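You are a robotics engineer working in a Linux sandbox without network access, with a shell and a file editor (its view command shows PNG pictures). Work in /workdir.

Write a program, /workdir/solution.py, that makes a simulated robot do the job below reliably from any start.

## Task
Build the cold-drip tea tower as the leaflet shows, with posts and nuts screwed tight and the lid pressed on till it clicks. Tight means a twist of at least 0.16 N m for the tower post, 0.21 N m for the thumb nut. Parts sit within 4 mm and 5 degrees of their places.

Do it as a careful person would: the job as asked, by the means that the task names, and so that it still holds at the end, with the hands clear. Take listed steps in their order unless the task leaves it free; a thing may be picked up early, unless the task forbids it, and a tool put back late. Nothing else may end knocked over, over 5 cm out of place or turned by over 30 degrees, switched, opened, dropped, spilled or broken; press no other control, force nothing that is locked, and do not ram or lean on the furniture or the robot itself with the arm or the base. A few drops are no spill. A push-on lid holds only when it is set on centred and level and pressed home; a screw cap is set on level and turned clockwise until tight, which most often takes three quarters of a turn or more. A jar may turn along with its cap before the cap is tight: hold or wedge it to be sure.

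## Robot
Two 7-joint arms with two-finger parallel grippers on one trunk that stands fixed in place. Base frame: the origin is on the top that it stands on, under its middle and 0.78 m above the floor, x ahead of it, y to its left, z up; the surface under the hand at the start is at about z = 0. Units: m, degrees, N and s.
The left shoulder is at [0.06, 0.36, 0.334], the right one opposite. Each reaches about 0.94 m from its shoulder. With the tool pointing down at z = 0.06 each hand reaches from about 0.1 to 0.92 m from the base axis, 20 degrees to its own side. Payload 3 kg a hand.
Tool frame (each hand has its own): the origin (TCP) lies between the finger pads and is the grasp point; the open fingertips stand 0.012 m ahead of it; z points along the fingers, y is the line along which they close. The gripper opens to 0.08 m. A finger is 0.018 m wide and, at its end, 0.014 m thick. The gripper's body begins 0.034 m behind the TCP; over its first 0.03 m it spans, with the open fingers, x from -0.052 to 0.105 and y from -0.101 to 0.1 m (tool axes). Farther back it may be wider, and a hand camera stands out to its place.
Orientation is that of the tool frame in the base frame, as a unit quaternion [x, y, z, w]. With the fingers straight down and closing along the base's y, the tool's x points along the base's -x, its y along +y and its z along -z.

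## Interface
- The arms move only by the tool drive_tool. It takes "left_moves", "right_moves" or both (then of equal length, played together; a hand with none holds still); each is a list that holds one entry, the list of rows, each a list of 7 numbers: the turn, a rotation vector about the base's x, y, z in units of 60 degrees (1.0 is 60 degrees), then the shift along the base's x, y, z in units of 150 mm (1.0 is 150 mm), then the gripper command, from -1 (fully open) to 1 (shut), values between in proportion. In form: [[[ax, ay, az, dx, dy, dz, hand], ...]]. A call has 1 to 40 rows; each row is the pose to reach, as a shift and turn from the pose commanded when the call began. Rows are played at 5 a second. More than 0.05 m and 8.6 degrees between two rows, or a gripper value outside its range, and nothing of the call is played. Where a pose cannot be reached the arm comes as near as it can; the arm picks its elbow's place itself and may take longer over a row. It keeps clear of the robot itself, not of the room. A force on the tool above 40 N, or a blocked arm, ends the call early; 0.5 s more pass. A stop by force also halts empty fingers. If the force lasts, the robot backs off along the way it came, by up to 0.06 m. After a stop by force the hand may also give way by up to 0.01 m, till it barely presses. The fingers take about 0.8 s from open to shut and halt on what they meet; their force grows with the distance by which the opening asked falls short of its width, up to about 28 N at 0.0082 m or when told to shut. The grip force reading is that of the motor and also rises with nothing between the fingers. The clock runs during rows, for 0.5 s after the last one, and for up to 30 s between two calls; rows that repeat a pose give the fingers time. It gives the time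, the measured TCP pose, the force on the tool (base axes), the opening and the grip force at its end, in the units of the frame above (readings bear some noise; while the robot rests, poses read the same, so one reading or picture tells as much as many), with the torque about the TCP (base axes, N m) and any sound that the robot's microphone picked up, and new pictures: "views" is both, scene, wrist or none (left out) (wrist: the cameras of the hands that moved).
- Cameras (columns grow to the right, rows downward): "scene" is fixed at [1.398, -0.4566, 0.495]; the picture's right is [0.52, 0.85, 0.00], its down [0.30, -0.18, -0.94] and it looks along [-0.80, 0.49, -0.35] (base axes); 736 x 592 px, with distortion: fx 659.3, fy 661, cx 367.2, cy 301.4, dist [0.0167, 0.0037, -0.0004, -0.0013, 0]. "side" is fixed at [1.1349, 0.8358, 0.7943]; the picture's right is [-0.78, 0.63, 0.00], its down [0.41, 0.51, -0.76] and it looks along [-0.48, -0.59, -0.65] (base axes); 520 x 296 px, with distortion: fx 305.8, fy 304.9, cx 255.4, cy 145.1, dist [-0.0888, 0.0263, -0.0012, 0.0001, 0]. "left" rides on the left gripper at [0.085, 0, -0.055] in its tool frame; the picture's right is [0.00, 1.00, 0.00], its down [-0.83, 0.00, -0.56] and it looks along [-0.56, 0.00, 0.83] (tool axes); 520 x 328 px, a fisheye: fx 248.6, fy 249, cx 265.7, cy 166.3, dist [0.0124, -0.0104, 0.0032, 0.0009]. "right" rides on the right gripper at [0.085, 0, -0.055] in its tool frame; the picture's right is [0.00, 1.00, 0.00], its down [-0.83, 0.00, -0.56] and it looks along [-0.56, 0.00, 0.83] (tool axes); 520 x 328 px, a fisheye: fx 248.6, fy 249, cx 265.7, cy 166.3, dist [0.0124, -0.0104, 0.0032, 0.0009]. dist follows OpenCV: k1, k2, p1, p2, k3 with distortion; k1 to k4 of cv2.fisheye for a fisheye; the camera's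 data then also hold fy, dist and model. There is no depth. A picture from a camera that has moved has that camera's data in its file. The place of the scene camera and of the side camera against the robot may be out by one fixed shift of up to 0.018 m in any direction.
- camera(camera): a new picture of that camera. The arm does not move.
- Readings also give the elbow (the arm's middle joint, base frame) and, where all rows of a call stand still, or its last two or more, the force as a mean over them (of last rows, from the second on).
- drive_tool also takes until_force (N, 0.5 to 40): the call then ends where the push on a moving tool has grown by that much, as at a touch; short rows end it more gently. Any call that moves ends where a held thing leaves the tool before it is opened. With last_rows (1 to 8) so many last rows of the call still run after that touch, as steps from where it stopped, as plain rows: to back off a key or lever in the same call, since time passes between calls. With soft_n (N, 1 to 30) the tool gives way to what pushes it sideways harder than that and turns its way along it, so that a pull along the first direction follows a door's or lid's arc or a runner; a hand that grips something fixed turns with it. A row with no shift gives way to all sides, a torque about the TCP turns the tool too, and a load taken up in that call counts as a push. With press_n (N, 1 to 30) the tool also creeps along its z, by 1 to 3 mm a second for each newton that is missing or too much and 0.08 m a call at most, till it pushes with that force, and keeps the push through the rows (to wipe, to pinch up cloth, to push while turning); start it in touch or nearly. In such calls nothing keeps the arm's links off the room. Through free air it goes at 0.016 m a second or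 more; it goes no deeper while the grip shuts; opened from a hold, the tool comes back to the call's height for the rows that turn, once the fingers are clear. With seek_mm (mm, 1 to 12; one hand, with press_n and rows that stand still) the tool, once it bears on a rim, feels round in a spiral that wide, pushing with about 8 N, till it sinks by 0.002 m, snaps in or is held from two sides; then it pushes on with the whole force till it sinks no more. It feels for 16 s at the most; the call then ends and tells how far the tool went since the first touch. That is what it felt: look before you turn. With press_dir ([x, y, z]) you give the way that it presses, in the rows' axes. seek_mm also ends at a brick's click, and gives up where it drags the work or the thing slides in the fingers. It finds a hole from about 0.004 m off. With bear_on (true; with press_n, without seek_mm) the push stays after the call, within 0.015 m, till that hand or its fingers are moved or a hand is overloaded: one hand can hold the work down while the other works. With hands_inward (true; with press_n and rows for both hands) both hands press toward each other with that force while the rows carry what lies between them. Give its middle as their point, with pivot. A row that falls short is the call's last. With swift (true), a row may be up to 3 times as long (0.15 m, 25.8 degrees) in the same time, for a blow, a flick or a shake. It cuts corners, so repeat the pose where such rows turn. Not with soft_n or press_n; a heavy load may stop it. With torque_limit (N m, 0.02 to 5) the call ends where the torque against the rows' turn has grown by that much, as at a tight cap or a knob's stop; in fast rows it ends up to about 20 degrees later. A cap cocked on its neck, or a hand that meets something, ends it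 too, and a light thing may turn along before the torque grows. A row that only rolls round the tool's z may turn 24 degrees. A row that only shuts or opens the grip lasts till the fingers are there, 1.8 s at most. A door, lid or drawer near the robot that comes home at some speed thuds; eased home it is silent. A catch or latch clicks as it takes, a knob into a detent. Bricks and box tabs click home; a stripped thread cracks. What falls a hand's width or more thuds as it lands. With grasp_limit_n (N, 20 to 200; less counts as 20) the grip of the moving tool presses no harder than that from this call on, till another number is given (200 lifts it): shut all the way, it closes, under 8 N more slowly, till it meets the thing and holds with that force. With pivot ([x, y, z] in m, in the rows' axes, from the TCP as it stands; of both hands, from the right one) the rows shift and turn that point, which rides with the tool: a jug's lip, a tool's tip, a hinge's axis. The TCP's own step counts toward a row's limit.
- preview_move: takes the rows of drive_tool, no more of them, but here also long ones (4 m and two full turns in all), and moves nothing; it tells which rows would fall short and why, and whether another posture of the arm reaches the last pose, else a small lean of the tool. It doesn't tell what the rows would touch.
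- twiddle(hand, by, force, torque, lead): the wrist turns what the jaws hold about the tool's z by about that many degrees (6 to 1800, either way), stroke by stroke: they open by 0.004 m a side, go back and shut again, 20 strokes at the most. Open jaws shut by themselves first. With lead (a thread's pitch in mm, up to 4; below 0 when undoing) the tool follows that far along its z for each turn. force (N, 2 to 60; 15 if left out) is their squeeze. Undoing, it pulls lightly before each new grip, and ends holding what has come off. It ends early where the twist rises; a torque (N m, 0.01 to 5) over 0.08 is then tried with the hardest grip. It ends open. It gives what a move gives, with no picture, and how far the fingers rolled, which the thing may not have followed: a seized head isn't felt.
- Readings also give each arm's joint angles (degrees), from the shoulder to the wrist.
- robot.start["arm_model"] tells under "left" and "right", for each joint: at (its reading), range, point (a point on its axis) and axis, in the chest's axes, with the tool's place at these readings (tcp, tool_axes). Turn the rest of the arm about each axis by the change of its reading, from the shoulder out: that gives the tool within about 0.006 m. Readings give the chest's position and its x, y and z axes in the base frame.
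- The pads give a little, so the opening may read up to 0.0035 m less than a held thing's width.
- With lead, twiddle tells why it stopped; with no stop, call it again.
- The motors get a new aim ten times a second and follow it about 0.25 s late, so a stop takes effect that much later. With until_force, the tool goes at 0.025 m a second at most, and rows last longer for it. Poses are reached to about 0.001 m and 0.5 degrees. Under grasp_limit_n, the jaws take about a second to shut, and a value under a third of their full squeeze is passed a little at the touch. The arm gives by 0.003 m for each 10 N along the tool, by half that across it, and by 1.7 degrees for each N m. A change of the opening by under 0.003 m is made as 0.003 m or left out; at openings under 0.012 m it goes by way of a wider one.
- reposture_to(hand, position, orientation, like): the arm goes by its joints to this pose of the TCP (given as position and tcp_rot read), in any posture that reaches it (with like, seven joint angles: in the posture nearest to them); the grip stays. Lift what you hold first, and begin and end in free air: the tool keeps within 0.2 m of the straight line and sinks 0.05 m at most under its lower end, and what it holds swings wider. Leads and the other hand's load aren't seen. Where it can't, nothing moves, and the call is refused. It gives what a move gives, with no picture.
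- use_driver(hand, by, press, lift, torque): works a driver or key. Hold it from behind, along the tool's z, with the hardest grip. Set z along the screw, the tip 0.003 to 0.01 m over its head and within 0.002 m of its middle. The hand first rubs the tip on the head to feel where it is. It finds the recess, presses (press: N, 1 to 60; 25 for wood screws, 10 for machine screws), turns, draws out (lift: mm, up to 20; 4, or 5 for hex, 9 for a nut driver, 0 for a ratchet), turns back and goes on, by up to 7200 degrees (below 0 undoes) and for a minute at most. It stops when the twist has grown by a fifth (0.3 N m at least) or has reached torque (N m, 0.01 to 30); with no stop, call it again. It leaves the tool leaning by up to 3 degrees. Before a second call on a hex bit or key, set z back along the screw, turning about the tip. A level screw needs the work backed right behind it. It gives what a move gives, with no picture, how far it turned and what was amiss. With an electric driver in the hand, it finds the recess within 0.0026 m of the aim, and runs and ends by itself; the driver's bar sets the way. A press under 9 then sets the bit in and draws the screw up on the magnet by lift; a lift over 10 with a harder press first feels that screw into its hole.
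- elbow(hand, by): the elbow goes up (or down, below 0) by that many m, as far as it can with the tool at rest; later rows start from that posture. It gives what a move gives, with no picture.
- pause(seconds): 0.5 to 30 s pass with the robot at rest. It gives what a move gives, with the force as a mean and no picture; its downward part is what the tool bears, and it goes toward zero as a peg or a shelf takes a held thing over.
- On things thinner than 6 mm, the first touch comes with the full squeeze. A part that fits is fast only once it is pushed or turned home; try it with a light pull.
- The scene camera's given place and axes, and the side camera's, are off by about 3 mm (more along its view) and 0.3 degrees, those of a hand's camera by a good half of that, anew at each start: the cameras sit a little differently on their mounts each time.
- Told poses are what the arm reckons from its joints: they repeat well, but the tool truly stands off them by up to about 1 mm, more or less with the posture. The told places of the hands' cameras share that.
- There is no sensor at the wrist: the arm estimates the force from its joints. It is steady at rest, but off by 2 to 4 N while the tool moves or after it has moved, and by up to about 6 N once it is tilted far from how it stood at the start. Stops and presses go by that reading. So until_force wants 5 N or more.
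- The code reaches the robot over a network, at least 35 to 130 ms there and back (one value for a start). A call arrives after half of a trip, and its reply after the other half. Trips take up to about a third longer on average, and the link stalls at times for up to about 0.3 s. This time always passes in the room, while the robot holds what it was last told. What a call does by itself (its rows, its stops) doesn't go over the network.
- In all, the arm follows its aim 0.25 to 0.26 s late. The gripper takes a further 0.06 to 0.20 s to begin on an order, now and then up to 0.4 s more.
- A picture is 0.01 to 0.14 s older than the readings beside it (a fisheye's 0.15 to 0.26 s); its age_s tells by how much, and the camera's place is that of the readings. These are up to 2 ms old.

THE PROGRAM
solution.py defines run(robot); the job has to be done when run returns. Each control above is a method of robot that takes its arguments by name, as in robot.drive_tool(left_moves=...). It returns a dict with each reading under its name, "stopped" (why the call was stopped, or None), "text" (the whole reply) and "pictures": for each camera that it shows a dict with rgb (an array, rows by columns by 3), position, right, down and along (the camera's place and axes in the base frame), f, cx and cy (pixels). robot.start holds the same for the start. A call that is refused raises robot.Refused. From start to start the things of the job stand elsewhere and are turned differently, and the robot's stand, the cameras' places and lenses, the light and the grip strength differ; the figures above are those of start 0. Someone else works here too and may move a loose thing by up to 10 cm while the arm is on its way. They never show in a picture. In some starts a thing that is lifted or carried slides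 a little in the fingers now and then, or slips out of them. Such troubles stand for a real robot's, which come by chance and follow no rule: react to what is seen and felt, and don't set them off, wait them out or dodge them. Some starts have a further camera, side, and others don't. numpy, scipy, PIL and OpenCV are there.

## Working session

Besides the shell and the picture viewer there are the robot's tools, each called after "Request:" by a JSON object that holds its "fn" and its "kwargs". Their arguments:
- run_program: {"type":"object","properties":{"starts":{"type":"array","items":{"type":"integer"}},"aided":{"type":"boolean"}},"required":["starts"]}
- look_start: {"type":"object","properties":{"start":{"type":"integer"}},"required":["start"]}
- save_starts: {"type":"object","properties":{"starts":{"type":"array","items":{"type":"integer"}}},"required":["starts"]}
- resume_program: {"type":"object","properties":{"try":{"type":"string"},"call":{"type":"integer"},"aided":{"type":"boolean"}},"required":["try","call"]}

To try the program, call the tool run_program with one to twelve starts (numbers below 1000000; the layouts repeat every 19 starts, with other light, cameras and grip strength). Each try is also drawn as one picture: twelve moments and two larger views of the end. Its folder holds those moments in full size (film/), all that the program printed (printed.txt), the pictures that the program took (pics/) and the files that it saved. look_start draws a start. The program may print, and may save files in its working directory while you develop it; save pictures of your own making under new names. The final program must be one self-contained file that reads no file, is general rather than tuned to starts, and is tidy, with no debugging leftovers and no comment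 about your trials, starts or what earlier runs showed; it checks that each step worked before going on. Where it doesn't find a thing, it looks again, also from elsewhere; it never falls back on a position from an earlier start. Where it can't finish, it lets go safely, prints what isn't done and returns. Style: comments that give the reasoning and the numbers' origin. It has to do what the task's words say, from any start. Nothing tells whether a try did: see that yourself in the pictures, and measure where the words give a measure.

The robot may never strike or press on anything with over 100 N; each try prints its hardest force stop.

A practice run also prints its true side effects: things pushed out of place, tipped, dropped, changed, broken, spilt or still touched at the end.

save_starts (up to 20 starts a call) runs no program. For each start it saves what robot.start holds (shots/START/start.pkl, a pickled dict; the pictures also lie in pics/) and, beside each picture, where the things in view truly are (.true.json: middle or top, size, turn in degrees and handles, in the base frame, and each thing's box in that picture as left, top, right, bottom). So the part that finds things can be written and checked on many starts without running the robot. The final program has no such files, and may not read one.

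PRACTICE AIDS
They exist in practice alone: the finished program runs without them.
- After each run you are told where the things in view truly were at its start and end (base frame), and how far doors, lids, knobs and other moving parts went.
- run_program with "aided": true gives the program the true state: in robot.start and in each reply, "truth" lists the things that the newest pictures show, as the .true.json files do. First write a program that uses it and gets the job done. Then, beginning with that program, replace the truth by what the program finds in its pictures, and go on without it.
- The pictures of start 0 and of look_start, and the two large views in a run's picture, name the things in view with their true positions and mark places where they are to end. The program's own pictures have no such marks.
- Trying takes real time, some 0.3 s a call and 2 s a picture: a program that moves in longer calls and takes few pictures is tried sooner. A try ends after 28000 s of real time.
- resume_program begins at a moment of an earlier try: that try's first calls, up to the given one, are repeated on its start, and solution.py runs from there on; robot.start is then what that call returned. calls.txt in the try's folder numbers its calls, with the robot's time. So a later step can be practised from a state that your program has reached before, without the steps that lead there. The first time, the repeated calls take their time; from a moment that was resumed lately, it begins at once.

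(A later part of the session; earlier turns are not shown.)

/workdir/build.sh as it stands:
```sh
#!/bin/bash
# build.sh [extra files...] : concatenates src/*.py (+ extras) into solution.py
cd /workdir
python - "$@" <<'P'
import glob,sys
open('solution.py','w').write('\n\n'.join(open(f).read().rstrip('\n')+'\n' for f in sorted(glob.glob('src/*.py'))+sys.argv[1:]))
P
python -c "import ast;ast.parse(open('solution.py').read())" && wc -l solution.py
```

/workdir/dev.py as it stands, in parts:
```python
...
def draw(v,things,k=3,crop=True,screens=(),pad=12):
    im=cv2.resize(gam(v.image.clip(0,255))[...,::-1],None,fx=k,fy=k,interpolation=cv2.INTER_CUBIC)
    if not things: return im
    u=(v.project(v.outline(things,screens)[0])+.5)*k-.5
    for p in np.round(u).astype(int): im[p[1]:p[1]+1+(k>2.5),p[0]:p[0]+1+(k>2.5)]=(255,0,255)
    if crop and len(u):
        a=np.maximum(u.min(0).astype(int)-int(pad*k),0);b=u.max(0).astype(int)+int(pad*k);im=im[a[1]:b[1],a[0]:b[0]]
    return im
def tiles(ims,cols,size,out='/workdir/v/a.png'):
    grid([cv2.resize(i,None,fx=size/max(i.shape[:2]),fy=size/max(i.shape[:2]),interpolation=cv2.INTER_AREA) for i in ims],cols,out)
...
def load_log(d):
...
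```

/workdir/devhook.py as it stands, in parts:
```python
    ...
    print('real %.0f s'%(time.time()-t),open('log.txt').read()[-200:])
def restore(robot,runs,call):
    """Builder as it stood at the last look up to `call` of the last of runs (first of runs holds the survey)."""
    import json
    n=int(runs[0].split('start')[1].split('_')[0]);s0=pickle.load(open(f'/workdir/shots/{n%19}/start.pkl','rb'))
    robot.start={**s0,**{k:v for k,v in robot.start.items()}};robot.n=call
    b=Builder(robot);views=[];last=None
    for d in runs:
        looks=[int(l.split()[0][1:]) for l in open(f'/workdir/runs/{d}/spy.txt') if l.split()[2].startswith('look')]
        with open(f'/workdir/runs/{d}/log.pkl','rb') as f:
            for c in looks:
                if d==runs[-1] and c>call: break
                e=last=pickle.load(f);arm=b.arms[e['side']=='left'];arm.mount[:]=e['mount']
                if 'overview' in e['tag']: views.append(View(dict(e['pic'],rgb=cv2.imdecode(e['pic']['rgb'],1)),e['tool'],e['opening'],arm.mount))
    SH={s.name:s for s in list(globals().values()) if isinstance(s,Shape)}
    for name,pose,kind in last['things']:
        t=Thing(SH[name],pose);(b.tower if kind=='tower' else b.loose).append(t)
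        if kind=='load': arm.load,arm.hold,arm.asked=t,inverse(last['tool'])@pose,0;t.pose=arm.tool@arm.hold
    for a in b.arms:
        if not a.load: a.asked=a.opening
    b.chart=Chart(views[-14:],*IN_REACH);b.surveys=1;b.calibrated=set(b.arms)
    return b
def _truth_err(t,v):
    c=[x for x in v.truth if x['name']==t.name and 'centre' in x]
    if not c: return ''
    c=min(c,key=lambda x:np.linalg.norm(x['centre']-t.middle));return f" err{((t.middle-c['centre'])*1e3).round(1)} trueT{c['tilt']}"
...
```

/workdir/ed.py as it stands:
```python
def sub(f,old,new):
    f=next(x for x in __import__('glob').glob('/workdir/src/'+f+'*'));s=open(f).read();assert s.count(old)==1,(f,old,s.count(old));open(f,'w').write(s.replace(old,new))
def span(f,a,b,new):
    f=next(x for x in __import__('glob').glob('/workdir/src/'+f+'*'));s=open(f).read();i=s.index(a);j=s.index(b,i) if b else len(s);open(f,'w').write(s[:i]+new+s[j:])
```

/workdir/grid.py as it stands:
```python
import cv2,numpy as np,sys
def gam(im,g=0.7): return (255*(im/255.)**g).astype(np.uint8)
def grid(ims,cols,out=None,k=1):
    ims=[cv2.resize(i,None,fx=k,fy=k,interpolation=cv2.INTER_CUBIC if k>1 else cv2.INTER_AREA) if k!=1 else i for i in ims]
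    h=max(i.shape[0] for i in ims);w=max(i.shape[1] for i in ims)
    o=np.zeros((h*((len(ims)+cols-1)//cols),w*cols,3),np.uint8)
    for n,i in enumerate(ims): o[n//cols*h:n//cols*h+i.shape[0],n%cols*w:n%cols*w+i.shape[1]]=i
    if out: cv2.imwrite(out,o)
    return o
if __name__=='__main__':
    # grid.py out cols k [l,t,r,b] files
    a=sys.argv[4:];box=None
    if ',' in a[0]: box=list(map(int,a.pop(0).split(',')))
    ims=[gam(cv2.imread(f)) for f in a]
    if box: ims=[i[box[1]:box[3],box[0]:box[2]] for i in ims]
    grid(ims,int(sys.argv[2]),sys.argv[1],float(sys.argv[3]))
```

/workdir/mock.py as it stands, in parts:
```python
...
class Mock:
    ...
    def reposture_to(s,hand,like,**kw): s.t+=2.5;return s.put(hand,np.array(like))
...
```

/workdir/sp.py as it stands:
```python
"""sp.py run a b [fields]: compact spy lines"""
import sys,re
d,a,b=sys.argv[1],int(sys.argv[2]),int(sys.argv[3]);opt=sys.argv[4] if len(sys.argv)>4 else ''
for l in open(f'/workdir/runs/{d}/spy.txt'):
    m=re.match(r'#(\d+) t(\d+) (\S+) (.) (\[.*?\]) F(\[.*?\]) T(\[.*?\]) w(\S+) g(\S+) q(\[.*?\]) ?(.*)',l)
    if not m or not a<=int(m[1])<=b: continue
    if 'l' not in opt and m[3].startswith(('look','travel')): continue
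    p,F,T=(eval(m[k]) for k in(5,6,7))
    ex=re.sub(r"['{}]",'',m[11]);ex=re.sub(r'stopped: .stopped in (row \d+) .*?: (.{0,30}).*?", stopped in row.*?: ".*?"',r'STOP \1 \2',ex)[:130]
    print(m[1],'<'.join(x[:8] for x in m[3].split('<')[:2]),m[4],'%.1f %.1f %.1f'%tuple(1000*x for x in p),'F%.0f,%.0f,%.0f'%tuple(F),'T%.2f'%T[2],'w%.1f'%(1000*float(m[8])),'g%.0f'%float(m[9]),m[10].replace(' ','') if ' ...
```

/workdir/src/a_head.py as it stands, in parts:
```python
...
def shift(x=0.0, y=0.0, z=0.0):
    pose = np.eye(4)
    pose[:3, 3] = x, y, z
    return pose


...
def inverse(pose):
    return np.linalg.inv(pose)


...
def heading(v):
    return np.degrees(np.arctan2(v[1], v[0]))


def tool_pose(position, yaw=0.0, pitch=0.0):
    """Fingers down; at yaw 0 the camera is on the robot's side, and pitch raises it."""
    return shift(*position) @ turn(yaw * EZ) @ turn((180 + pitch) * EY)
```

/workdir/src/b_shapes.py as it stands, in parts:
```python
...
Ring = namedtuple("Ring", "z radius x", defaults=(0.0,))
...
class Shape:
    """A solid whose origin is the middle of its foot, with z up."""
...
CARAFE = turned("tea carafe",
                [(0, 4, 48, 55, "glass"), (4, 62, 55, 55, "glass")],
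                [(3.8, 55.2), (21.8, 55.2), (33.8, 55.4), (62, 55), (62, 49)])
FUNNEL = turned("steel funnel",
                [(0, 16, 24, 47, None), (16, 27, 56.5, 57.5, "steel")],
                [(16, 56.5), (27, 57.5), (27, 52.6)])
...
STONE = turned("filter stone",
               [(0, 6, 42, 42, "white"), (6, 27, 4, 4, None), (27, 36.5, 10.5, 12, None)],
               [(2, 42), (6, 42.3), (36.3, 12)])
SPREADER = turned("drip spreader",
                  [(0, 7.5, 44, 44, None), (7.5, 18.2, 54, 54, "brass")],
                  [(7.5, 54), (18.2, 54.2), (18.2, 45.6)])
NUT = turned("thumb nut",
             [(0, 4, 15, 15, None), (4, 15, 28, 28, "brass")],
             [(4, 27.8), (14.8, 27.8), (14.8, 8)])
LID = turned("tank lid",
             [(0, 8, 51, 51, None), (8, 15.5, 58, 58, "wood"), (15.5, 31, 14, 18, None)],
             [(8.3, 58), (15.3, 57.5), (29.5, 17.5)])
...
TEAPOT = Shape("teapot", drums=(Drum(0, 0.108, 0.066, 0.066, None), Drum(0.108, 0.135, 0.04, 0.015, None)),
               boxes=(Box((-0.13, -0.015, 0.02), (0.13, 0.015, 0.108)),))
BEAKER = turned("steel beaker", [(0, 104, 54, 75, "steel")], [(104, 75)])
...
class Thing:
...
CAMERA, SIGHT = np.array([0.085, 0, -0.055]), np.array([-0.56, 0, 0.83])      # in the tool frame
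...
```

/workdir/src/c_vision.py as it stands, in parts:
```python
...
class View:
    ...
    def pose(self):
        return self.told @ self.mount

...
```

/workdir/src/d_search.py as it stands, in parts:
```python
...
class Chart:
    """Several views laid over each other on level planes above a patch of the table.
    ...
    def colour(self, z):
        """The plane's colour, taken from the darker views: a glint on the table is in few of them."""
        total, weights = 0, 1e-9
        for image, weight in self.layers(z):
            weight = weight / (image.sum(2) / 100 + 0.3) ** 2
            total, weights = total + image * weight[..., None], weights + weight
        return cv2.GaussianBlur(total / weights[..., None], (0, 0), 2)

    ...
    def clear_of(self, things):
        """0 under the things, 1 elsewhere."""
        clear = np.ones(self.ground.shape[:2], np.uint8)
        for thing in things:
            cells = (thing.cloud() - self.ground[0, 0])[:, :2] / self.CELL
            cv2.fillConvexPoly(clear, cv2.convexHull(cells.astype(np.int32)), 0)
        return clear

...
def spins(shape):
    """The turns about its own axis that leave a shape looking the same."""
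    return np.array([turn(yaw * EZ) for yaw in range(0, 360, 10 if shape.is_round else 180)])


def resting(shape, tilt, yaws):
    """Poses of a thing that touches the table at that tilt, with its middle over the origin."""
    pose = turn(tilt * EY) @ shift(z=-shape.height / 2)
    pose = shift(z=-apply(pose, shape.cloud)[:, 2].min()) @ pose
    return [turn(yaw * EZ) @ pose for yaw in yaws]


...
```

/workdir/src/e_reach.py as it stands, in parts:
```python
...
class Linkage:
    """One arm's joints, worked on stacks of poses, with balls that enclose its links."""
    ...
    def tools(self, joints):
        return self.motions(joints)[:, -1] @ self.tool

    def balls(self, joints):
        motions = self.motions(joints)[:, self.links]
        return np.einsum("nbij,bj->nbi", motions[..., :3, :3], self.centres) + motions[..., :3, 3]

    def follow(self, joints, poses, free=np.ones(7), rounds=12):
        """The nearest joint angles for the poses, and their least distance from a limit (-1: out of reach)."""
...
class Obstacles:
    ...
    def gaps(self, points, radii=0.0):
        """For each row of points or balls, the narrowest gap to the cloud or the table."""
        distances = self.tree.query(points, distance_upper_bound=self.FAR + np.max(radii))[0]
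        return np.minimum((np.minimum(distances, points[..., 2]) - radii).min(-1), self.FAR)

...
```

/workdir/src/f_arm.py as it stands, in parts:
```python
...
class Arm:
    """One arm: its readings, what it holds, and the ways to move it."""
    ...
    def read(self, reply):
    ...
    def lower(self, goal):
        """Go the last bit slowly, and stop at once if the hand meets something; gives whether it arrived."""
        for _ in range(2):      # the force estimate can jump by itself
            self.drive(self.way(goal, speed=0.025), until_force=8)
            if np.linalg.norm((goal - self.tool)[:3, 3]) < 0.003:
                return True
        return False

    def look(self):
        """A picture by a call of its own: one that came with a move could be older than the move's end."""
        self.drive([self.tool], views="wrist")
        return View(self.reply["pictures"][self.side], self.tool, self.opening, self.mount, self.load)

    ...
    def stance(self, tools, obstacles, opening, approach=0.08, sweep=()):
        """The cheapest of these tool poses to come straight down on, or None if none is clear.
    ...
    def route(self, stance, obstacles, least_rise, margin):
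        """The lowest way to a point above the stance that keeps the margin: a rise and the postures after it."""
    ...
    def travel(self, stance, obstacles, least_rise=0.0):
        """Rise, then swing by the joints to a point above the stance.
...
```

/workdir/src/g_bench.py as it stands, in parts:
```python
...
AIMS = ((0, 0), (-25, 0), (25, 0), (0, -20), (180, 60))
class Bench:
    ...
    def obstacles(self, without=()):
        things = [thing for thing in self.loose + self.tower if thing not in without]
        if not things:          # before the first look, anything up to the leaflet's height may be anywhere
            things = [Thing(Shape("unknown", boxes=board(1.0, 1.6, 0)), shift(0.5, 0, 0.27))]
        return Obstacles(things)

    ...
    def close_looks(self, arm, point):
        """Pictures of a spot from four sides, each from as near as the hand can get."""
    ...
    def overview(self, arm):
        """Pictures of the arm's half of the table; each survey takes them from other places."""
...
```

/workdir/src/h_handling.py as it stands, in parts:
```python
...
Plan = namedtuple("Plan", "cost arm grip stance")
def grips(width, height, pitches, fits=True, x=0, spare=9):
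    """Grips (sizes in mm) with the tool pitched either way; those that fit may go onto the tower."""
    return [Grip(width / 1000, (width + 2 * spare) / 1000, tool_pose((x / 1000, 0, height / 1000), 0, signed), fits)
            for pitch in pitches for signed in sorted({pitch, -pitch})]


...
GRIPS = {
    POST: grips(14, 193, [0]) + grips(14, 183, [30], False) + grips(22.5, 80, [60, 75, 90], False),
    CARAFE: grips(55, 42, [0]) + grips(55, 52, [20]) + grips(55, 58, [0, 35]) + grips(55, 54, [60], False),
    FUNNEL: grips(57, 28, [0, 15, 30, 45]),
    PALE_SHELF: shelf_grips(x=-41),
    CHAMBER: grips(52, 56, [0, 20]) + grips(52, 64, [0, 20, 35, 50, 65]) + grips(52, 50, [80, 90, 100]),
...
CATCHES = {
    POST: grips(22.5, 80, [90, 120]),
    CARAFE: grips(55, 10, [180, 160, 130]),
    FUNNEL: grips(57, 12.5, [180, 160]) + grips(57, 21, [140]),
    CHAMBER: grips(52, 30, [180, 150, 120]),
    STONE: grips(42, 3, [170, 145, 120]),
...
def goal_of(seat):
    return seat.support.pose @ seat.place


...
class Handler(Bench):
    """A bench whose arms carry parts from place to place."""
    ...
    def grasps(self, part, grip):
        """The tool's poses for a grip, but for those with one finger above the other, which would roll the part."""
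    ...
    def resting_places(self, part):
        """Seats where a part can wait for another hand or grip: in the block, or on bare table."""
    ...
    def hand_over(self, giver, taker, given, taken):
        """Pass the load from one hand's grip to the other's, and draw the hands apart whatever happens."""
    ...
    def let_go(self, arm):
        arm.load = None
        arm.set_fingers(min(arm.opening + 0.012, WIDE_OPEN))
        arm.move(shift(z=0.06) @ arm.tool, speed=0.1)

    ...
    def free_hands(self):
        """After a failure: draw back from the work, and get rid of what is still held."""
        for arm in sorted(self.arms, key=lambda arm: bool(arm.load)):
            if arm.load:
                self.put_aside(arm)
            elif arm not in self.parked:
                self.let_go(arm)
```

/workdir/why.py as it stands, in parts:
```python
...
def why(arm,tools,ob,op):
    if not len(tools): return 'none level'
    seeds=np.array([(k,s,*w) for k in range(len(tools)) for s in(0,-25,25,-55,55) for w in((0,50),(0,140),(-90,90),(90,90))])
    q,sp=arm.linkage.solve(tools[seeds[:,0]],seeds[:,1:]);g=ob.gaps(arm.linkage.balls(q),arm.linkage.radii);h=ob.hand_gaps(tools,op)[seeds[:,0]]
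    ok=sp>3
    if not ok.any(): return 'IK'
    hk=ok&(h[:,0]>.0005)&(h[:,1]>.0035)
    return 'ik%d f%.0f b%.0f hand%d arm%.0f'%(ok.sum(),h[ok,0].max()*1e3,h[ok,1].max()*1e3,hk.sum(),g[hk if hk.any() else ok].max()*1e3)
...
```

```bash
cd /workdir && grep -v " pick " runs/017_start11/log.txt | cut -c1-150 | head -16; cat > p2.py <<'E'
def probe(robot):
    b=restore(robot,['015_start11','016_start11','017_start11'],191);b.parked=set()
    done=[t for t in b.loose if t.shape in(FUNNEL,LID,SPREADER) or t.shape is NUT and t.pose[1,3]>0]
    mh=Handler.measure_hold
    for sh in (STONE,CARAFE,NUT):
      try:
        part=max((t for t in b.loose if t.shape is sh and t not in done),key=lambda t:t.pose[1,3]);top=GRIPS[sh][0];under=grips(CATCHES[sh][0].width*1000,CATCHES[sh][0].pose[2,3]*1000,[180])[0]
        if sh is STONE:
            giver,taker=b.arms;giver.load=None;giver.asked=.05;taker.load=part;taker.asked=0;taker.hold=inverse(under.pose)
        else:
          for giver,taker in permutations(b.arms):
            pick=giver.stance(b.grasps(part,top),b.obstacles(),top.gape)
            if pick: break
          if not pick: continue
          b.measure_hold=lambda a,v:mh(b,a,v) if a is giver else None
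          b.pick(part,Plan(0,giver,top,pick));b.hand_over(giver,taker,top,under)
        tilt={STONE:160,CARAFE:125,NUT:125}[sh]
        for rest in b.resting_places(Thing(BEAKER,part.pose)):
            ob=b.obstacles(without=[part])
            st=taker.stance(np.concatenate([shift(z=.012)@goal_of(rest)@p@spins(sh)[::3]@inverse(taker.hold) for p in resting(sh,tilt,range(0,360,60))]),ob,under.gape)
            if st: break
        taker.travel(st,ob,.03);taker.lower(st.tool);b.let_go(taker);taker.look();done.append(part)
      except (Exception,robot.Refused) as e:
        print('FAIL',e);b.free_hands()
    for a in b.arms: b.overview(a)
    for t in done:
        p=t.middle*(1,1,0)+(0,0,.02);TAG[0]=t.name;b.close_looks(min(b.arms,key=lambda a:np.linalg.norm(p-a.linkage.shoulder)),p)
E
./build.sh devhook.py p2.py
```

```text
#82 PICK probe thumb nut [0.657 0.217 0.007] left pitch0 h15 cost0.0
  #93 v2 hold thumb nut m0.61 slip[ 0.4  0.7 -0.1] piv[-0.   0.5  0. ] err[0.6 1.2 0.6] trueT0 
  #97 v3 hold thumb nut m0.55 slip[-1.   0.5 -0.7] piv[-0.   0.6  0. ] err[-0.7  1.3  0.3] trueT90 
#111 PICK probe tank lid [0.653 0.    0.015] right pitch0 h29 cost0.0
  #121 v8 hold tank lid m0.29 slip[-0.3  0.3  1. ] piv[ 0.  -2.8 -0. ] err[-0.1  1.2 -2.2] trueT0 
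  #125 v9 hold tank lid m0.46 slip[ 0.9  0.2 -2. ] piv[-0.   2.2 -0. ] err[-0.9  0.8  0.4] trueT87 
#138 PICK probe drip spreader [ 0.66  -0.244  0.008] right pitch0 h20 cost0.0
  #150 v14 hold drip spreader m0.31 slip[ 0.9  1.1 -1.1] piv[ 0.1  0.4 -0. ] err[-1.1 -0.2  0.5] trueT0 
  #154 v15 hold drip spreader m0.67 slip[-0.1 -0.7 -0.5] piv[-0.1  0.3 -0. ] err[ 0.8 -0.4  1. ] trueT90 
#167 PICK probe filter stone [ 0.623 -0.368  0.017] right pitch0 h42 cost0.0
  #179 v20 hold filter stone m0.75 slip[-0.2  0.1 -0.5] piv[ 0.1  0.7 -0. ] err[-0.   0.1 -1.3] trueT0 
  #183 v21 hold filter stone m0.74 slip[-0.4 -0.1 -0.8] piv[-0.  1.  0.] err[ 0.1  1.3 -0.1] trueT89 
Traceback (most recent call last):
  File "solution.py", line 1863, in run
    try: (globals().get('probe') or _run)(SPY)
         ~~~~~~~~~~~~~~~~~~~~~~~~~~~~~~~~^^^^^
1944 solution.py
```

Request:
{"fn": "resume_program", "kwargs": {"try": "017_start11", "call": 191, "aided": true}}

```text
start 11: the program ran to its end; ended at 394 s after 4 calls; force stops 0; side effects: tower filter is still touched; picture: runs/018_start11/film.png
truly, at the start (base frame, m): tower base middle [0.528, 0.136, 0.017], turned 84.0 degrees; pale shelf middle [0.629, 0.423, 0.017], turned -106.0 degrees; dark shelf middle [0.494, 0.489, 0.014], turned -79.0 degrees; tea carafe middle [0.597, -0.104, 0.031], turned 109.0 degrees; steel funnel middle [0.553, -0.224, 0.014], turned 107.0 degrees; leaf chamber middle [0.445, -0.187, 0.048], turned 92.0 degrees; filter stone middle [0.625, -0.367, 0.019], turned 147.0 degrees; drip spreader middle [0.661, -0.244, 0.009], turned 127.0 degrees; water tank middle [0.393, 0.006, 0.052], turned -173.0 degrees; tower post middle [0.448, -0.312, 0.115], turned 92.0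 degrees; thumb nut middle [0.527, -0.134, 0.008], turned -79.0 degrees; tower post middle [0.447, -0.257, 0.115], turned 92.0 degrees; thumb nut middle [0.658, 0.217, 0.008], turned 131.0 degrees; tank lid middle [0.654, 0.001, 0.016], turned 45.0 degrees; shelf rest middle [0.55, 0.37, 0.006], turned 90.0 degrees; linen napkin middle [0.594, -0.552, 0.016], its own corners [[0.579, -0.573, 0.001], [0.607, -0.482, 0.001], [0.553, -0.459, 0.024], [0.545, -0.682, 0.002]], 30% lying open
truly, at the end (base frame, m): tower base middle [0.528, 0.136, 0.017], turned 84.0 degrees; pale shelf middle [0.629, 0.423, 0.017], turned -106.0 degrees; dark shelf middle [0.494, 0.489, 0.014], turned -79.0 degrees; tea carafe middle [0.597, -0.104, 0.031], turned 109.0 degrees; steel funnel middle [0.654, 0.136, 0.014], turned -115.0 degrees; leaf chamber middle [0.445, -0.187, 0.048], turned 92.0 degrees; filter stone middle [0.48, 0.084, 0.471], turned 178.0 degrees; drip spreader middle [0.601, -0.22, 0.009], turned 176.0 degrees; water tank middle [0.393, 0.006, 0.052], turned -173.0 degrees; tower post middle [0.448, -0.312, 0.115], turned 92.0 degrees; thumb nut middle [0.527, -0.134, 0.008], turned -79.0 degrees; tower post middle [0.447, -0.257, 0.115], turned 92.0 degrees; thumb nut middle [0.359, 0.2, 0.008], turned -134.0 degrees; tank lid middle [0.673, 0.039, 0.018], turned -163.0 degrees; teapot lid middle [0.249, 0.182, 0.116], turned 148.0 degrees
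real 9 s .joints, 0), column(stance.tool, stance.joints, least_rise), arches)
                                                             ^^^^^^^^^^^
AttributeError: 'NoneType' object has no attribute 'tool'
```

```bash
cd /workdir && head -4 runs/018_start11/log.txt | cut -c1-200; cat >> dev.py <<'E'
def offline(runs,call):
    """Builder on a Mock robot as it stood at that call (arms at their start poses)"""
    import mock
    src=open('/workdir/devhook.py').read();g=dict(globals());exec(src[src.index('def restore'):src.index('def _truth_err')],g)
    return g['restore'](mock.Mock(int(runs[0].split('start')[1])%19),runs,call)
E
cat > t2.py <<'E'
from dev import *
b=offline(['015_start11','016_start11','017_start11'],191)
print([goal_of(r)[:2,3] for r in b.resting_places(Thing(BEAKER,shift(.5)))])
c=b.chart;im=gam(c.colour(0).clip(0,255))[...,::-1].copy();m=(c.bare*c.table*c.clear_of(b.loose+b.tower))>0
im2=im.copy();im2[~m]=im2[~m]//2+np.uint8([100,0,0]);cv2.imwrite('v/a.png',np.hstack([im,im2]))
E
python t2.py
```

```text
FAIL 'NoneType' object has no attribute 'tool'
  #195 v0 hold filter stone m0.48 slip[ 0.8  1.1 -1.1] piv[ 0.2 -0.7  0. ] err[-0.5  1.9 -1.7] trueT89 
Traceback (most recent call last):
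  File "solution.py", line 1939, in probe
[array([ 0.6 , -0.34]), array([ 0.54, -0.4 ]), array([ 0.66, -0.34]), array([ 0.6, -0.4]), array([ 0.66, -0.4 ]), array([ 0.66, -0.7 ])]
```

View /workdir/v/a.png

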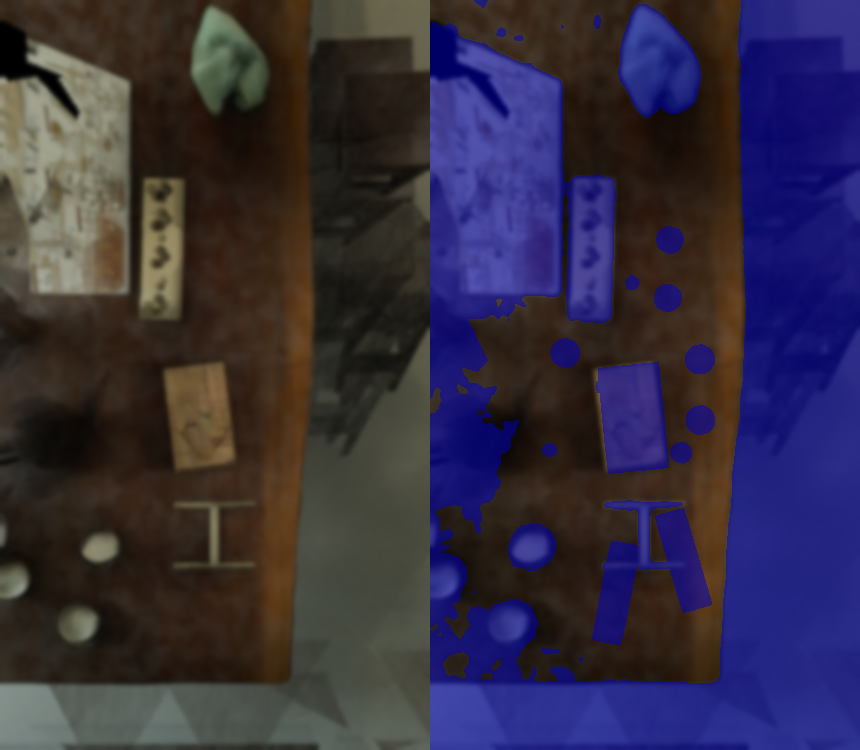

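```bash
cd /workdir && python - <<'E'
s=open('devhook.py').read()
s=s.replace("    for d in runs:\n","    ends=[int(open(f'/workdir/runs/{d}/spy.txt').read().split()[0][1:])-1 for d in runs[1:]]+[call]\n    for d,end in zip(runs,ends):\n").replace("if d==runs[-1] and c>call: break","if c>end: break")
open('devhook.py','w').write(s)
E
sed -i 's/b.resting_places(Thing(BEAKER,part.pose))/b.resting_places(part)/' p2.py; ./build.sh devhook.py p2.py
```

```text
1945 solution.py
```

Request:
{"fn": "resume_program", "kwargs": {"try": "017_start11", "call": 191, "aided": true}}

```text
start 11: the program ran to its end; ended at 394 s after 5 calls; force stops 0; side effects: tower filter is still touched; picture: runs/019_start11/film.png
truly, at the start (base frame, m): tower base middle [0.528, 0.136, 0.017], turned 84.0 degrees; pale shelf middle [0.629, 0.423, 0.017], turned -106.0 degrees; dark shelf middle [0.494, 0.489, 0.014], turned -79.0 degrees; tea carafe middle [0.597, -0.104, 0.031], turned 109.0 degrees; steel funnel middle [0.553, -0.224, 0.014], turned 107.0 degrees; leaf chamber middle [0.445, -0.187, 0.048], turned 92.0 degrees; filter stone middle [0.625, -0.367, 0.019], turned 147.0 degrees; drip spreader middle [0.661, -0.244, 0.009], turned 127.0 degrees; water tank middle [0.393, 0.006, 0.052], turned -173.0 degrees; tower post middle [0.448, -0.312, 0.115], turned 92.0 degrees; thumb nut middle [0.527, -0.134, 0.008], turned -79.0 degrees; tower post middle [0.447, -0.257, 0.115], turned 92.0 degrees; thumb nut middle [0.658, 0.217, 0.008], turned 131.0 degrees; tank lid middle [0.654, 0.001, 0.016], turned 45.0 degrees; shelf rest middle [0.55, 0.37, 0.006], turned 90.0 degrees; linen napkin middle [0.594, -0.552, 0.016], its own corners [[0.579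, -0.573, 0.001], [0.607, -0.482, 0.001], [0.553, -0.459, 0.024], [0.545, -0.682, 0.002]], 30% lying open
truly, at the end (base frame, m): tower base middle [0.528, 0.136, 0.017], turned 84.0 degrees; pale shelf middle [0.629, 0.423, 0.017], turned -106.0 degrees; dark shelf middle [0.494, 0.489, 0.014], turned -79.0 degrees; tea carafe middle [0.597, -0.104, 0.031], turned 109.0 degrees; steel funnel middle [0.654, 0.136, 0.014], turned -115.0 degrees; leaf chamber middle [0.445, -0.187, 0.048], turned 92.0 degrees; filter stone middle [0.48, 0.084, 0.471], turned 178.0 degrees; drip spreader middle [0.601, -0.22, 0.009], turned 176.0 degrees; water tank middle [0.393, 0.006, 0.052], turned -173.0 degrees; tower post middle [0.448, -0.312, 0.115], turned 92.0 degrees; thumb nut middle [0.527, -0.134, 0.008], turned -79.0 degrees; tower post middle [0.447, -0.257, 0.115], turned 92.0 degrees; thumb nut middle [0.359, 0.2, 0.008], turned -134.0 degrees; tank lid middle [0.673, 0.039, 0.018], turned -163.0 degrees; teapot lid middle [0.249, 0.182, 0.116], turned 148.0 degrees
real 9 s .joints, 0), column(stance.tool, stance.joints, least_rise), arches)
                                                             ^^^^^^^^^^^
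AttributeError: 'NoneType' object has no attribute 'tool'
```

```bash
cd /workdir && head -3 runs/019_start11/log.txt | cut -c1-200; cat > t2.py <<'E'
from why import *
b=offline(['015_start11','016_start11','017_start11'],191);sh=STONE
part=next(t for t in b.loose if t.shape is sh);under=grips(42,3,[180])[0];ob=b.obstacles(without=[part])
for rest in b.resting_places(part):
    T=np.concatenate([shift(z=.012)@goal_of(rest)@p@spins(sh)[::3]@under.pose for p in resting(sh,160,range(0,360,60))])
    print(goal_of(rest)[:2,3],why(b.arms[1],T,ob,under.gape),bool(b.arms[1].stance(T,ob,under.gape)))
E
python t2.py
```

```text
FAIL it found no way there; nothing moved
  #196 v0 hold filter stone m0.42 slip[ 0.7  1.2 -0.9] piv[ 0.1 -0.6 -0. ] err[-0.4  1.7 -1.8] trueT89 
Traceback (most recent call last):
[ 0.54 -0.04] ik1232 f26 b36 hand859 arm50 True
[0.42 0.26] ik1115 f31 b50 hand1079 arm50 True
[ 0.66 -0.16] ik488 f23 b32 hand229 arm50 True
[ 0.66 -0.28] IK False
[ 0.54 -0.4 ] IK False
[ 0.48 -0.4 ] IK False
[ 0.48 -0.46] IK False
[ 0.42 -0.58] IK False
[ 0.36 -0.64] IK False
[ 0.36 -0.7 ] IK False
[ 0.3 -0.7] IK False
[ 0.66 -0.7 ] IK False
```

```bash
cd /workdir && python sp.py 019_start11 190 200 ql; cat >> t2.py <<'E'
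a=b.arms[1];a.joints=np.array([8,-18,1,141,96,83,-24.]);a.tool=a.linkage.tools(a.joints[None])[0]
rest=next(b.resting_places(part));T=np.concatenate([shift(z=.012)@goal_of(rest)@p@spins(sh)[::3]@under.pose for p in resting(sh,160,range(0,360,60))])
st=a.stance(T,ob,under.gape);r=a.route(st,ob,.03,.025);print(r[0])
for q in r[1]: print(q.round(),a.linkage.tools(q[None])[0][:3,3])
E
python t2.py | tail -5
```

```text
193 set_fing<let_go r 360.3 -629.9 420.0 F-1,0,-0 T-0.04 w38.4 g0 [-40,-28,-1,134,-1,74,-41] 
194 move<let_go r 360.4 -629.5 479.8 F-2,0,-1 T-0.12 w38.4 g0 [-40,-28,-2,125,-1,83,-41] 
195 travel<visit r 359.7 -629.7 420.3 F-1,-1,-0 T-0.14 w38.4 g0 [-39,-28,-2,134,-1,74,-41] 
196 look<put_asid l 479.9 100.0 470.6 F-2,1,3 T-0.27 w40.6 g33 [9,-18,0,140,94,82,-43] 
[ 0.36 -0.7 ] IK False
[ 0.3 -0.7] IK False
[ 0.66 -0.7 ] IK False
0.0
[  35.   32.    3.  119.  -46.   15. -110.] [ 0.5349 -0.0391  0.0755]
```

```bash
cd /workdir && cp p2.py p2b.py && cat > p3.py <<'E'
_p2=probe
def probe(robot):
    n=11;s0=pickle.load(open(f'/workdir/shots/{n}/start.pkl','rb'));robot.start={**s0,**robot.start}
    a=Arm(robot,'right');home=a.joints.copy()
    def go(q):
        T=a.linkage.tools(np.array([q],float))[0]
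        try: a.read(robot.reposture_to(hand=a.side,position=T[:3,3].tolist(),like=list(map(float,q)),orientation=Rotation.from_matrix(T[:3,:3]).as_quat().tolist()))
        except robot.Refused as e: return str(e)[:30]
        return None if np.abs(a.joints-q).max()<8 else str(a.joints.round())
    for q7 in range(-200,119,30):
        for q6 in (40,25,15,5,-10):
            r=go([-40,-15,0,100,0,q6,q7])
            if r: break
        print(q7,q6,r)
    go([-40,-15,0,100,0,60,0]);go(home)
    _L=Linkage.__init__
    def L(s,*k): _L(s,*k);s.low[5]=22
    Linkage.__init__=L;robot.start={**robot.start,**a.reply};n=robot.n
    global restore;_r=restore
    def restore(*k): b=_r(*k);robot.n=191+n;return b
    _p2(robot)
E
./build.sh devhook.py p2.py p3.py
```

```text
1968 solution.py
```

Request:
{"fn": "resume_program", "kwargs": {"try": "017_start11", "call": 191, "aided": true}}

```text
start 11: the program ran to its end; ended at 698 s after 181 calls; force stops 0; side effects: none; picture: runs/020_start11/film.png
truly, at the start (base frame, m): tower base middle [0.528, 0.136, 0.017], turned 84.0 degrees; pale shelf middle [0.629, 0.423, 0.017], turned -106.0 degrees; dark shelf middle [0.494, 0.489, 0.014], turned -79.0 degrees; tea carafe middle [0.597, -0.104, 0.031], turned 109.0 degrees; steel funnel middle [0.553, -0.224, 0.014], turned 107.0 degrees; leaf chamber middle [0.445, -0.187, 0.048], turned 92.0 degrees; filter stone middle [0.625, -0.367, 0.019], turned 147.0 degrees; drip spreader middle [0.661, -0.244, 0.009], turned 127.0 degrees; water tank middle [0.393, 0.006, 0.052], turned -173.0 degrees; tower post middle [0.448, -0.312, 0.115], turned 92.0 degrees; thumb nut middle [0.527, -0.134, 0.008], turned -79.0 degrees; tower post middle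 [0.447, -0.257, 0.115], turned 92.0 degrees; thumb nut middle [0.658, 0.217, 0.008], turned 131.0 degrees; tank lid middle [0.654, 0.001, 0.016], turned 45.0 degrees; shelf rest middle [0.55, 0.37, 0.006], turned 90.0 degrees; linen napkin middle [0.594, -0.552, 0.016], its own corners [[0.579, -0.573, 0.001], [0.607, -0.482, 0.001], [0.553, -0.459, 0.024], [0.545, -0.682, 0.002]], 30% lying open
truly, at the end (base frame, m): tower base middle [0.528, 0.136, 0.017], turned 84.0 degrees; pale shelf middle [0.629, 0.423, 0.017], turned -106.0 degrees; dark shelf middle [0.494, 0.489, 0.014], turned -79.0 degrees; tea carafe middle [0.43, 0.246, 0.028], turned 86.0 degrees; steel funnel middle [0.654, 0.136, 0.014], turned -115.0 degrees; leaf chamber middle [0.445, -0.187, 0.048], turned 92.0 degrees; filter stone middle [0.532, -0.071, 0.014], turned 5.0 degrees; drip spreader middle [0.601, -0.22, 0.009], turned 176.0 degrees; water tank middle [0.393, 0.006, 0.052], turned -173.0 degrees; tower post middle [0.448, -0.312, 0.115], turned 92.0 degrees; thumb nut middle [0.664, -0.168, 0.008], turned -39.0 degrees; tower post middle [0.447, -0.257, 0.115], turned 92.0 degrees; thumb nut middle [0.359, 0.2, 0.008], turned -134.0 degrees; tank lid middle [0.673, 0.039, 0.018], turned -163.0 degrees; teapot lid middle [0.249, 0.182, 0.116], turned 148.0 degrees; dark teapot middle [0.251, 0.181, 0.053], turned 148.0 degrees
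real 272 s   ~~~~~~~~~~^^^^^^^^^^^^^^^^^^^
  File "solution.py", line 1112, in travel
    raise Failed(f"there is no clear way for the {self.side} arm")
<run_path>.Failed: there is no clear way for the left arm
```

```bash
cd /workdir && grep -v "^  #" runs/020_start11/log.txt | cut -c1-150
```

```text
-200 -10 None
-170 -10 None
-140 -10 None
-110 -10 None
-80 -10 None
-50 -10 None
-20 -10 None
10 -10 None
40 -10 None
70 -10 None
100 -10 None
#253 PICK probe tea carafe [ 0.596 -0.104  0.032] right pitch0 h42 cost0.0
#283 PICK probe thumb nut [ 0.525 -0.135  0.007] left pitch0 h15 cost0.0
Traceback (most recent call last):
  File "solution.py", line 1863, in run
    try: (globals().get('probe') or _run)(SPY)
         ~~~~~~~~~~~~~~~~~~~~~~~~~~~~~~~~^^^^^
  File "solution.py", line 1968, in probe
    _p2(robot)
    ~~~^^^^^^^
  File "solution.py", line 1945, in probe
    p=t.middle*(1,1,0)+(0,0,.02);TAG[0]=t.name;b.close_looks(min(b.arms,key=lambda a:np.linalg.norm(p-a.linkage.shoulder)),p)
                                               ~~~~~~~~~~~~~^^^^^^^^^^^^^^^^^^^^^^^^^^^^^^^^^^^^^^^^^^^^^^^^^^^^^^^^^^^^^^^^^
  File "solution.py", line 1185, in close_looks
    if any(self.visit(arm, aims @ shift(*-CAMERA - away * SIGHT)) for away in (0.17, 0.23, 0.32)):
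       ~~~^^^^^^^^^^^^^^^^^^^^^^^^^^^^^^^^^^^^^^^^^^^^^^^^^^^^^^^^^^^^^^^^^^^^^^^^^^^^^^^^^^^^^^^
  File "solution.py", line 1185, in <genexpr>
    if any(self.visit(arm, aims @ shift(*-CAMERA - away * SIGHT)) for away in (0.17, 0.23, 0.32)):
           ~~~~~~~~~~^^^^^^^^^^^^^^^^^^^^^^^^^^^^^^^^^^^^^^^^^^^^
  File "solution.py", line 1176, in visit
    arm.travel(stance, obstacles)
    ~~~~~~~~~~^^^^^^^^^^^^^^^^^^^
  File "solution.py", line 1112, in travel
    raise Failed(f"there is no clear way for the {self.side} arm")
<run_path>.Failed: there is no clear way for the left arm
```

```bash
cd /workdir
python sp.py 020_start11 330 400 ql | grep travel | tail -22 | cut -d' ' -f1,3-6,11; cat > t2.py <<'E'
from dev import *
V=load_log('020_start11')
print([(v.n,v.tag[-1][-5:]) for v in V if 'close_looks' in v.tag]);print([v.n for v in V if 'overview' in v.tag])
print({(t['name'],t['tilt']) for v in V[-30:] for t in v.truth if t['tilt']>1})
C=[v for v in V if 'close_looks' in v.tag]
tiles([gam(v.image[66:266,165:365])[...,::-1] for v in C],6,220)
E
python t2.py
```

```text
332 l 652.8 329.7 328.9 [0,19,0,91,9,87,28]
334 l 540.7 227.5 389.1 [14,-1,6,110,-12,87,-37]
336 l 407.2 269.1 389.2 [22,-45,-1,154,-19,59,-120]
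338 l 489.8 567.3 389.6 [-23,-23,1,138,-15,49,-134]
340 l 667.4 418.7 389.2 [-11,0,7,116,-12,47,-147]
342 l 665.1 149.4 106.6 [18,33,1,107,-1,40,-95]
344 l 651.1 135.5 106.3 [21,32,0,109,0,39,46]
346 l 656.6 130.8 106.0 [22,33,-1,107,1,40,86]
348 l 699.7 140.3 97.6 [16,51,3,73,4,75,-164]
350 l 359.7 630.3 420.4 [-40,-28,-2,134,-1,74,-41]
351 r 600.1 -210.1 106.3 [69,38,-53,122,46,43,75]
353 r 590.8 -215.9 106.1 [68,35,-52,124,44,42,10]
355 r 599.4 -258.8 97.3 [57,36,-51,124,66,52,-130]
357 r 639.0 -220.6 138.0 [12,33,1,99,4,68,-170]
359 r 359.3 -629.5 420.1 [-40,-28,-2,134,-1,74,-42]
360 l 641.8 411.9 305.9 [-4,8,-1,113,-1,60,-64]
361 l 663.8 28.9 105.5 [28,40,1,94,-1,46,-86]
363 l 650.8 15.6 106.1 [31,40,-1,95,1,45,55]
365 l 655.6 10.2 105.9 [31,41,0,93,0,46,96]
367 l 669.1 15.6 106.0 [28,42,2,91,-2,47,-174]
369 l 378.3 240.0 155.9 [21,-15,0,167,0,29,-94]
371 l 320.4 181.4 155.6 [-8,-28,53,169,40,36,32]
[(27, 'unnel'), (28, 'unnel'), (29, 'unnel'), (30, 'unnel'), (31, 'eader'), (32, 'eader'), (33, 'eader'), (34, 'eader'), (35, 'k lid'), (36, 'k lid'), (37, 'k lid'), (38, 'k lid'), (39, 'b nut'), (40, 'b nut')]
[13, 14, 15, 16, 17, 18, 19, 20, 21, 22, 23, 24, 25, 26]Traceback (most recent call last):
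  File "/workdir/t2.py", line 4, in <module>
    print({(t['name'],t['tilt']) for v in V[-30:] for t in v.truth if t['tilt']>1})
                                                                      ~^^^^^^^^
KeyError: 'tilt'
```

View /workdir/v/a.png

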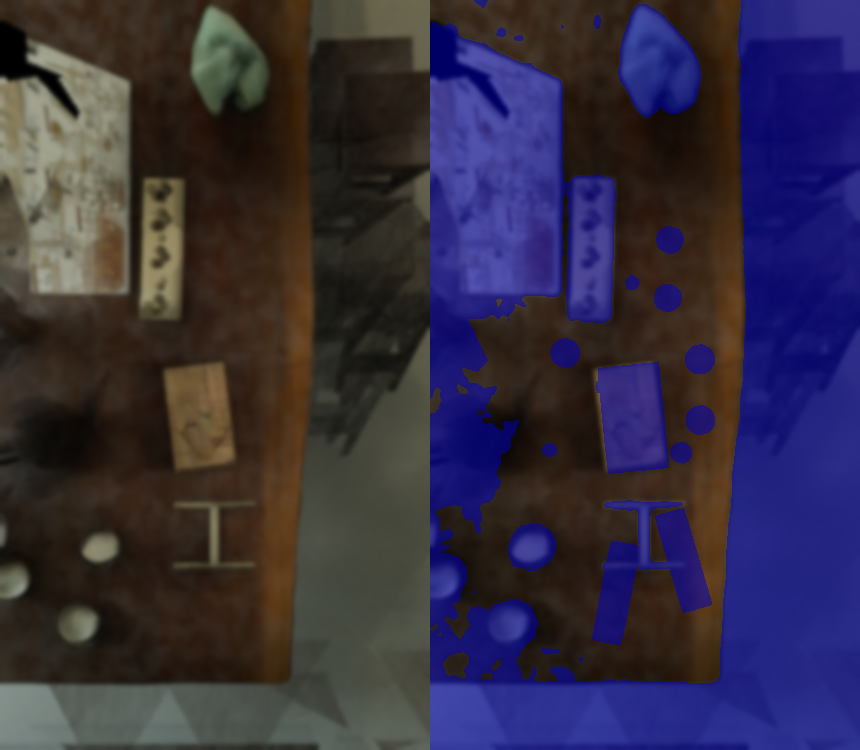

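```bash
cd /workdir && sed -i "s/if t\['tilt'\]>1/if t.get('tilt',0)>1/" t2.py && python t2.py | tail -1; cat > t3.py <<'E'
from dev import *
b=offline(['015_start11','016_start11','017_start11'],191);a=b.arms[1]
for x in b.arms: x.load=None
b.loose=[t for t in b.loose if t.shape is not STONE]
a.joints=np.array([-8,-28,53,169,40,36,32.]);a.tool=a.linkage.tools(a.joints[None])[0];ob=b.obstacles();p=np.array([.36,.2,.02])
aims=np.array([tool_pose(p,90+y,q) for y,q in AIMS])
for away in(.17,.23,.32):
    st=a.stance(aims@shift(*-CAMERA-away*SIGHT),ob,.05,approach=0)
    if st:
        print(away,st.joints.round(),st.tool[:3,3],bool(a.route(st,ob,0,.01)))
        for T,q in((a.tool,a.joints),(st.tool,st.joints)):
            o=[]
            for r in np.arange(0,.42,.08):
                (q,),sp=a.linkage.follow(q,shift(z=r)@T[None]);o.append((int(sp[0]),int(q[3]),int(1e3*ob.gaps(a.linkage.balls(q[None]),a.linkage.radii)[0])))
            print(o)
E
python t3.py
```

```text
{('pale shelf', 8), ('dark shelf', 4), ('thumb nut', 90), ('thumb nut', 180), ('steel funnel', 180), ('tank lid', 141), ('drip spreader', 180), ('filter stone', 115), ('tea carafe', 90)}
0.17 [ 30.  -4.   0. 167.   0.  17.  95.] [0.3557 0.1908 0.1061] True
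[(5, 169, 50), (8, 165, 50), (16, 157, 50), (26, 147, 50), (38, 135, 50), (51, 121, 50)]
[(7, 166, 50), (8, 165, 50), (13, 160, 50), (21, 152, 50), (24, 141, 50), (24, 128, 50)]
0.23 [  82.  -15.  -55.  160.  -24.   31. -196.] [0.3785 0.1603 0.1559] True
[(5, 169, 50), (8, 165, 50), (16, 157, 50), (26, 147, 50), (38, 135, 50), (51, 121, 50)]
[(13, 159, 50), (17, 155, 50), (18, 149, 50), (17, 139, 50), (16, 128, 50), (15, 114, 50)]
0.32 [  90.  -22.  -55.  149.  -25.   47. -191.] [0.3998 0.1146 0.2306] True
[(5, 169, 50), (8, 165, 50), (16, 157, 50), (26, 147, 50), (38, 135, 50), (51, 121, 50)]
[(18, 148, 50), (20, 142, 50), (20, 134, 50), (19, 123, 50), (17, 109, 50), (15, 92, 50)]
```

View /workdir/v/a.png

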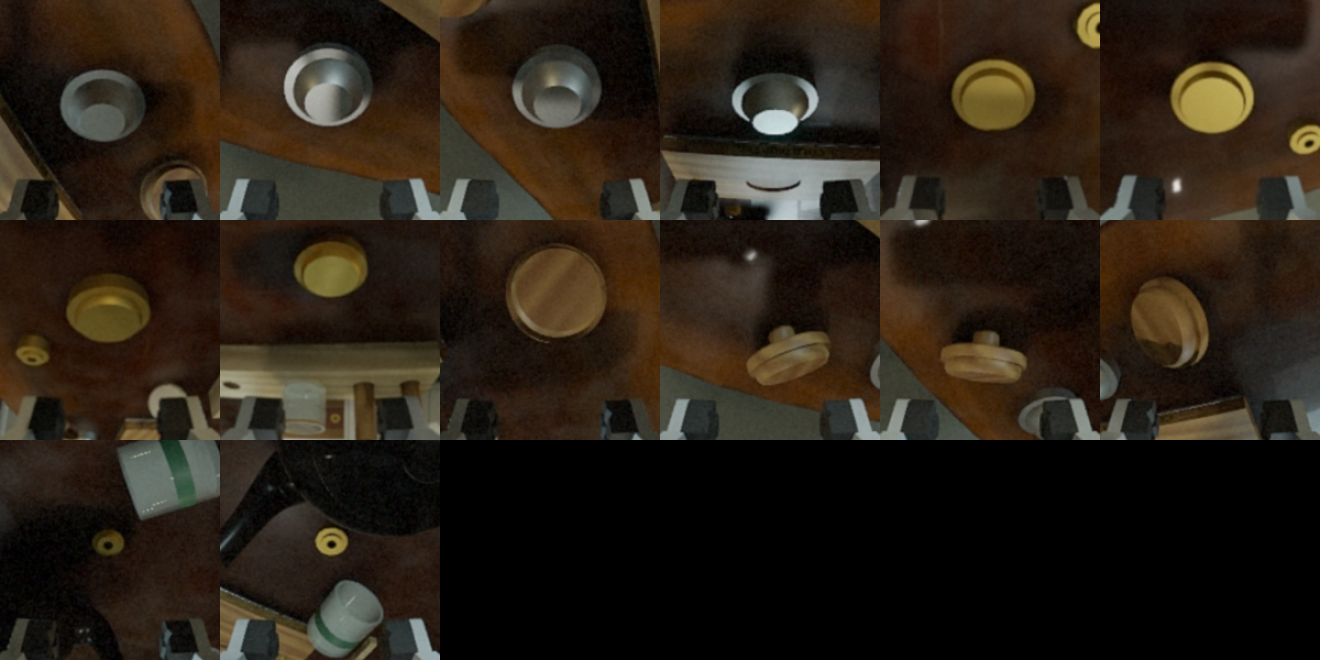

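```bash
cd /workdir && sed -i 's/^b.loose=.*/V=load_log("020_start11");b.loose=V[-1].things;b.tower=[];a.linkage.low[5]=22;a.opening=V[-1].opening/' t3.py && cat >> t3.py <<'E'
O=[v for v in V if 'overview' in v.tag];c=Chart(O,(.08,0),(.46,.38));c.CELL=.002
tp=next(t for t in b.loose if t.shape is TEAPOT);print(tp.pose[:2,3],heading(tp.pose[:3,0]))
ims=[draw(v,[Thing(Shape('t',TEAPOT.drums,TEAPOT.boxes,(Ring(.05,.066),)),tp.pose)],k=2,pad=25) for v in (V[40],O[7],O[11])]
tiles(ims,3,400)
E
python t3.py
```

```text
0.17 [ -19.    7.   55.  153.  -35.   41. -203.] [0.36   0.161  0.0974] False
[(5, 169, 50), (8, 165, 50), (16, 157, 50), (26, 147, 50), (38, 135, 50), (51, 121, 50)]
[(6, 153, 50), (-1, 154, 50), (-1, 149, 50), (-1, 141, 50), (-1, 131, 50), (-1, 118, 50)]
0.23 [-15. -18.  55. 162.  28.  32. 104.] [0.36   0.1562 0.1559] True
[(5, 169, 50), (8, 165, 50), (16, 157, 50), (26, 147, 50), (38, 135, 50), (51, 121, 50)]
[(10, 161, 50), (16, 157, 50), (18, 151, 50), (17, 141, 50), (16, 130, 50), (15, 116, 50)]
0.32 [  90.  -22.  -55.  149.  -25.   47. -191.] [0.3998 0.1146 0.2306] True
[(5, 169, 50), (8, 165, 50), (16, 157, 50), (26, 147, 50), (38, 135, 50), (51, 121, 50)]
[(18, 148, 50), (20, 142, 50), (20, 134, 50), (19, 123, 50), (17, 109, 50), (15, 92, 50)]
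[ 0.126 -0.052] 40.0
```

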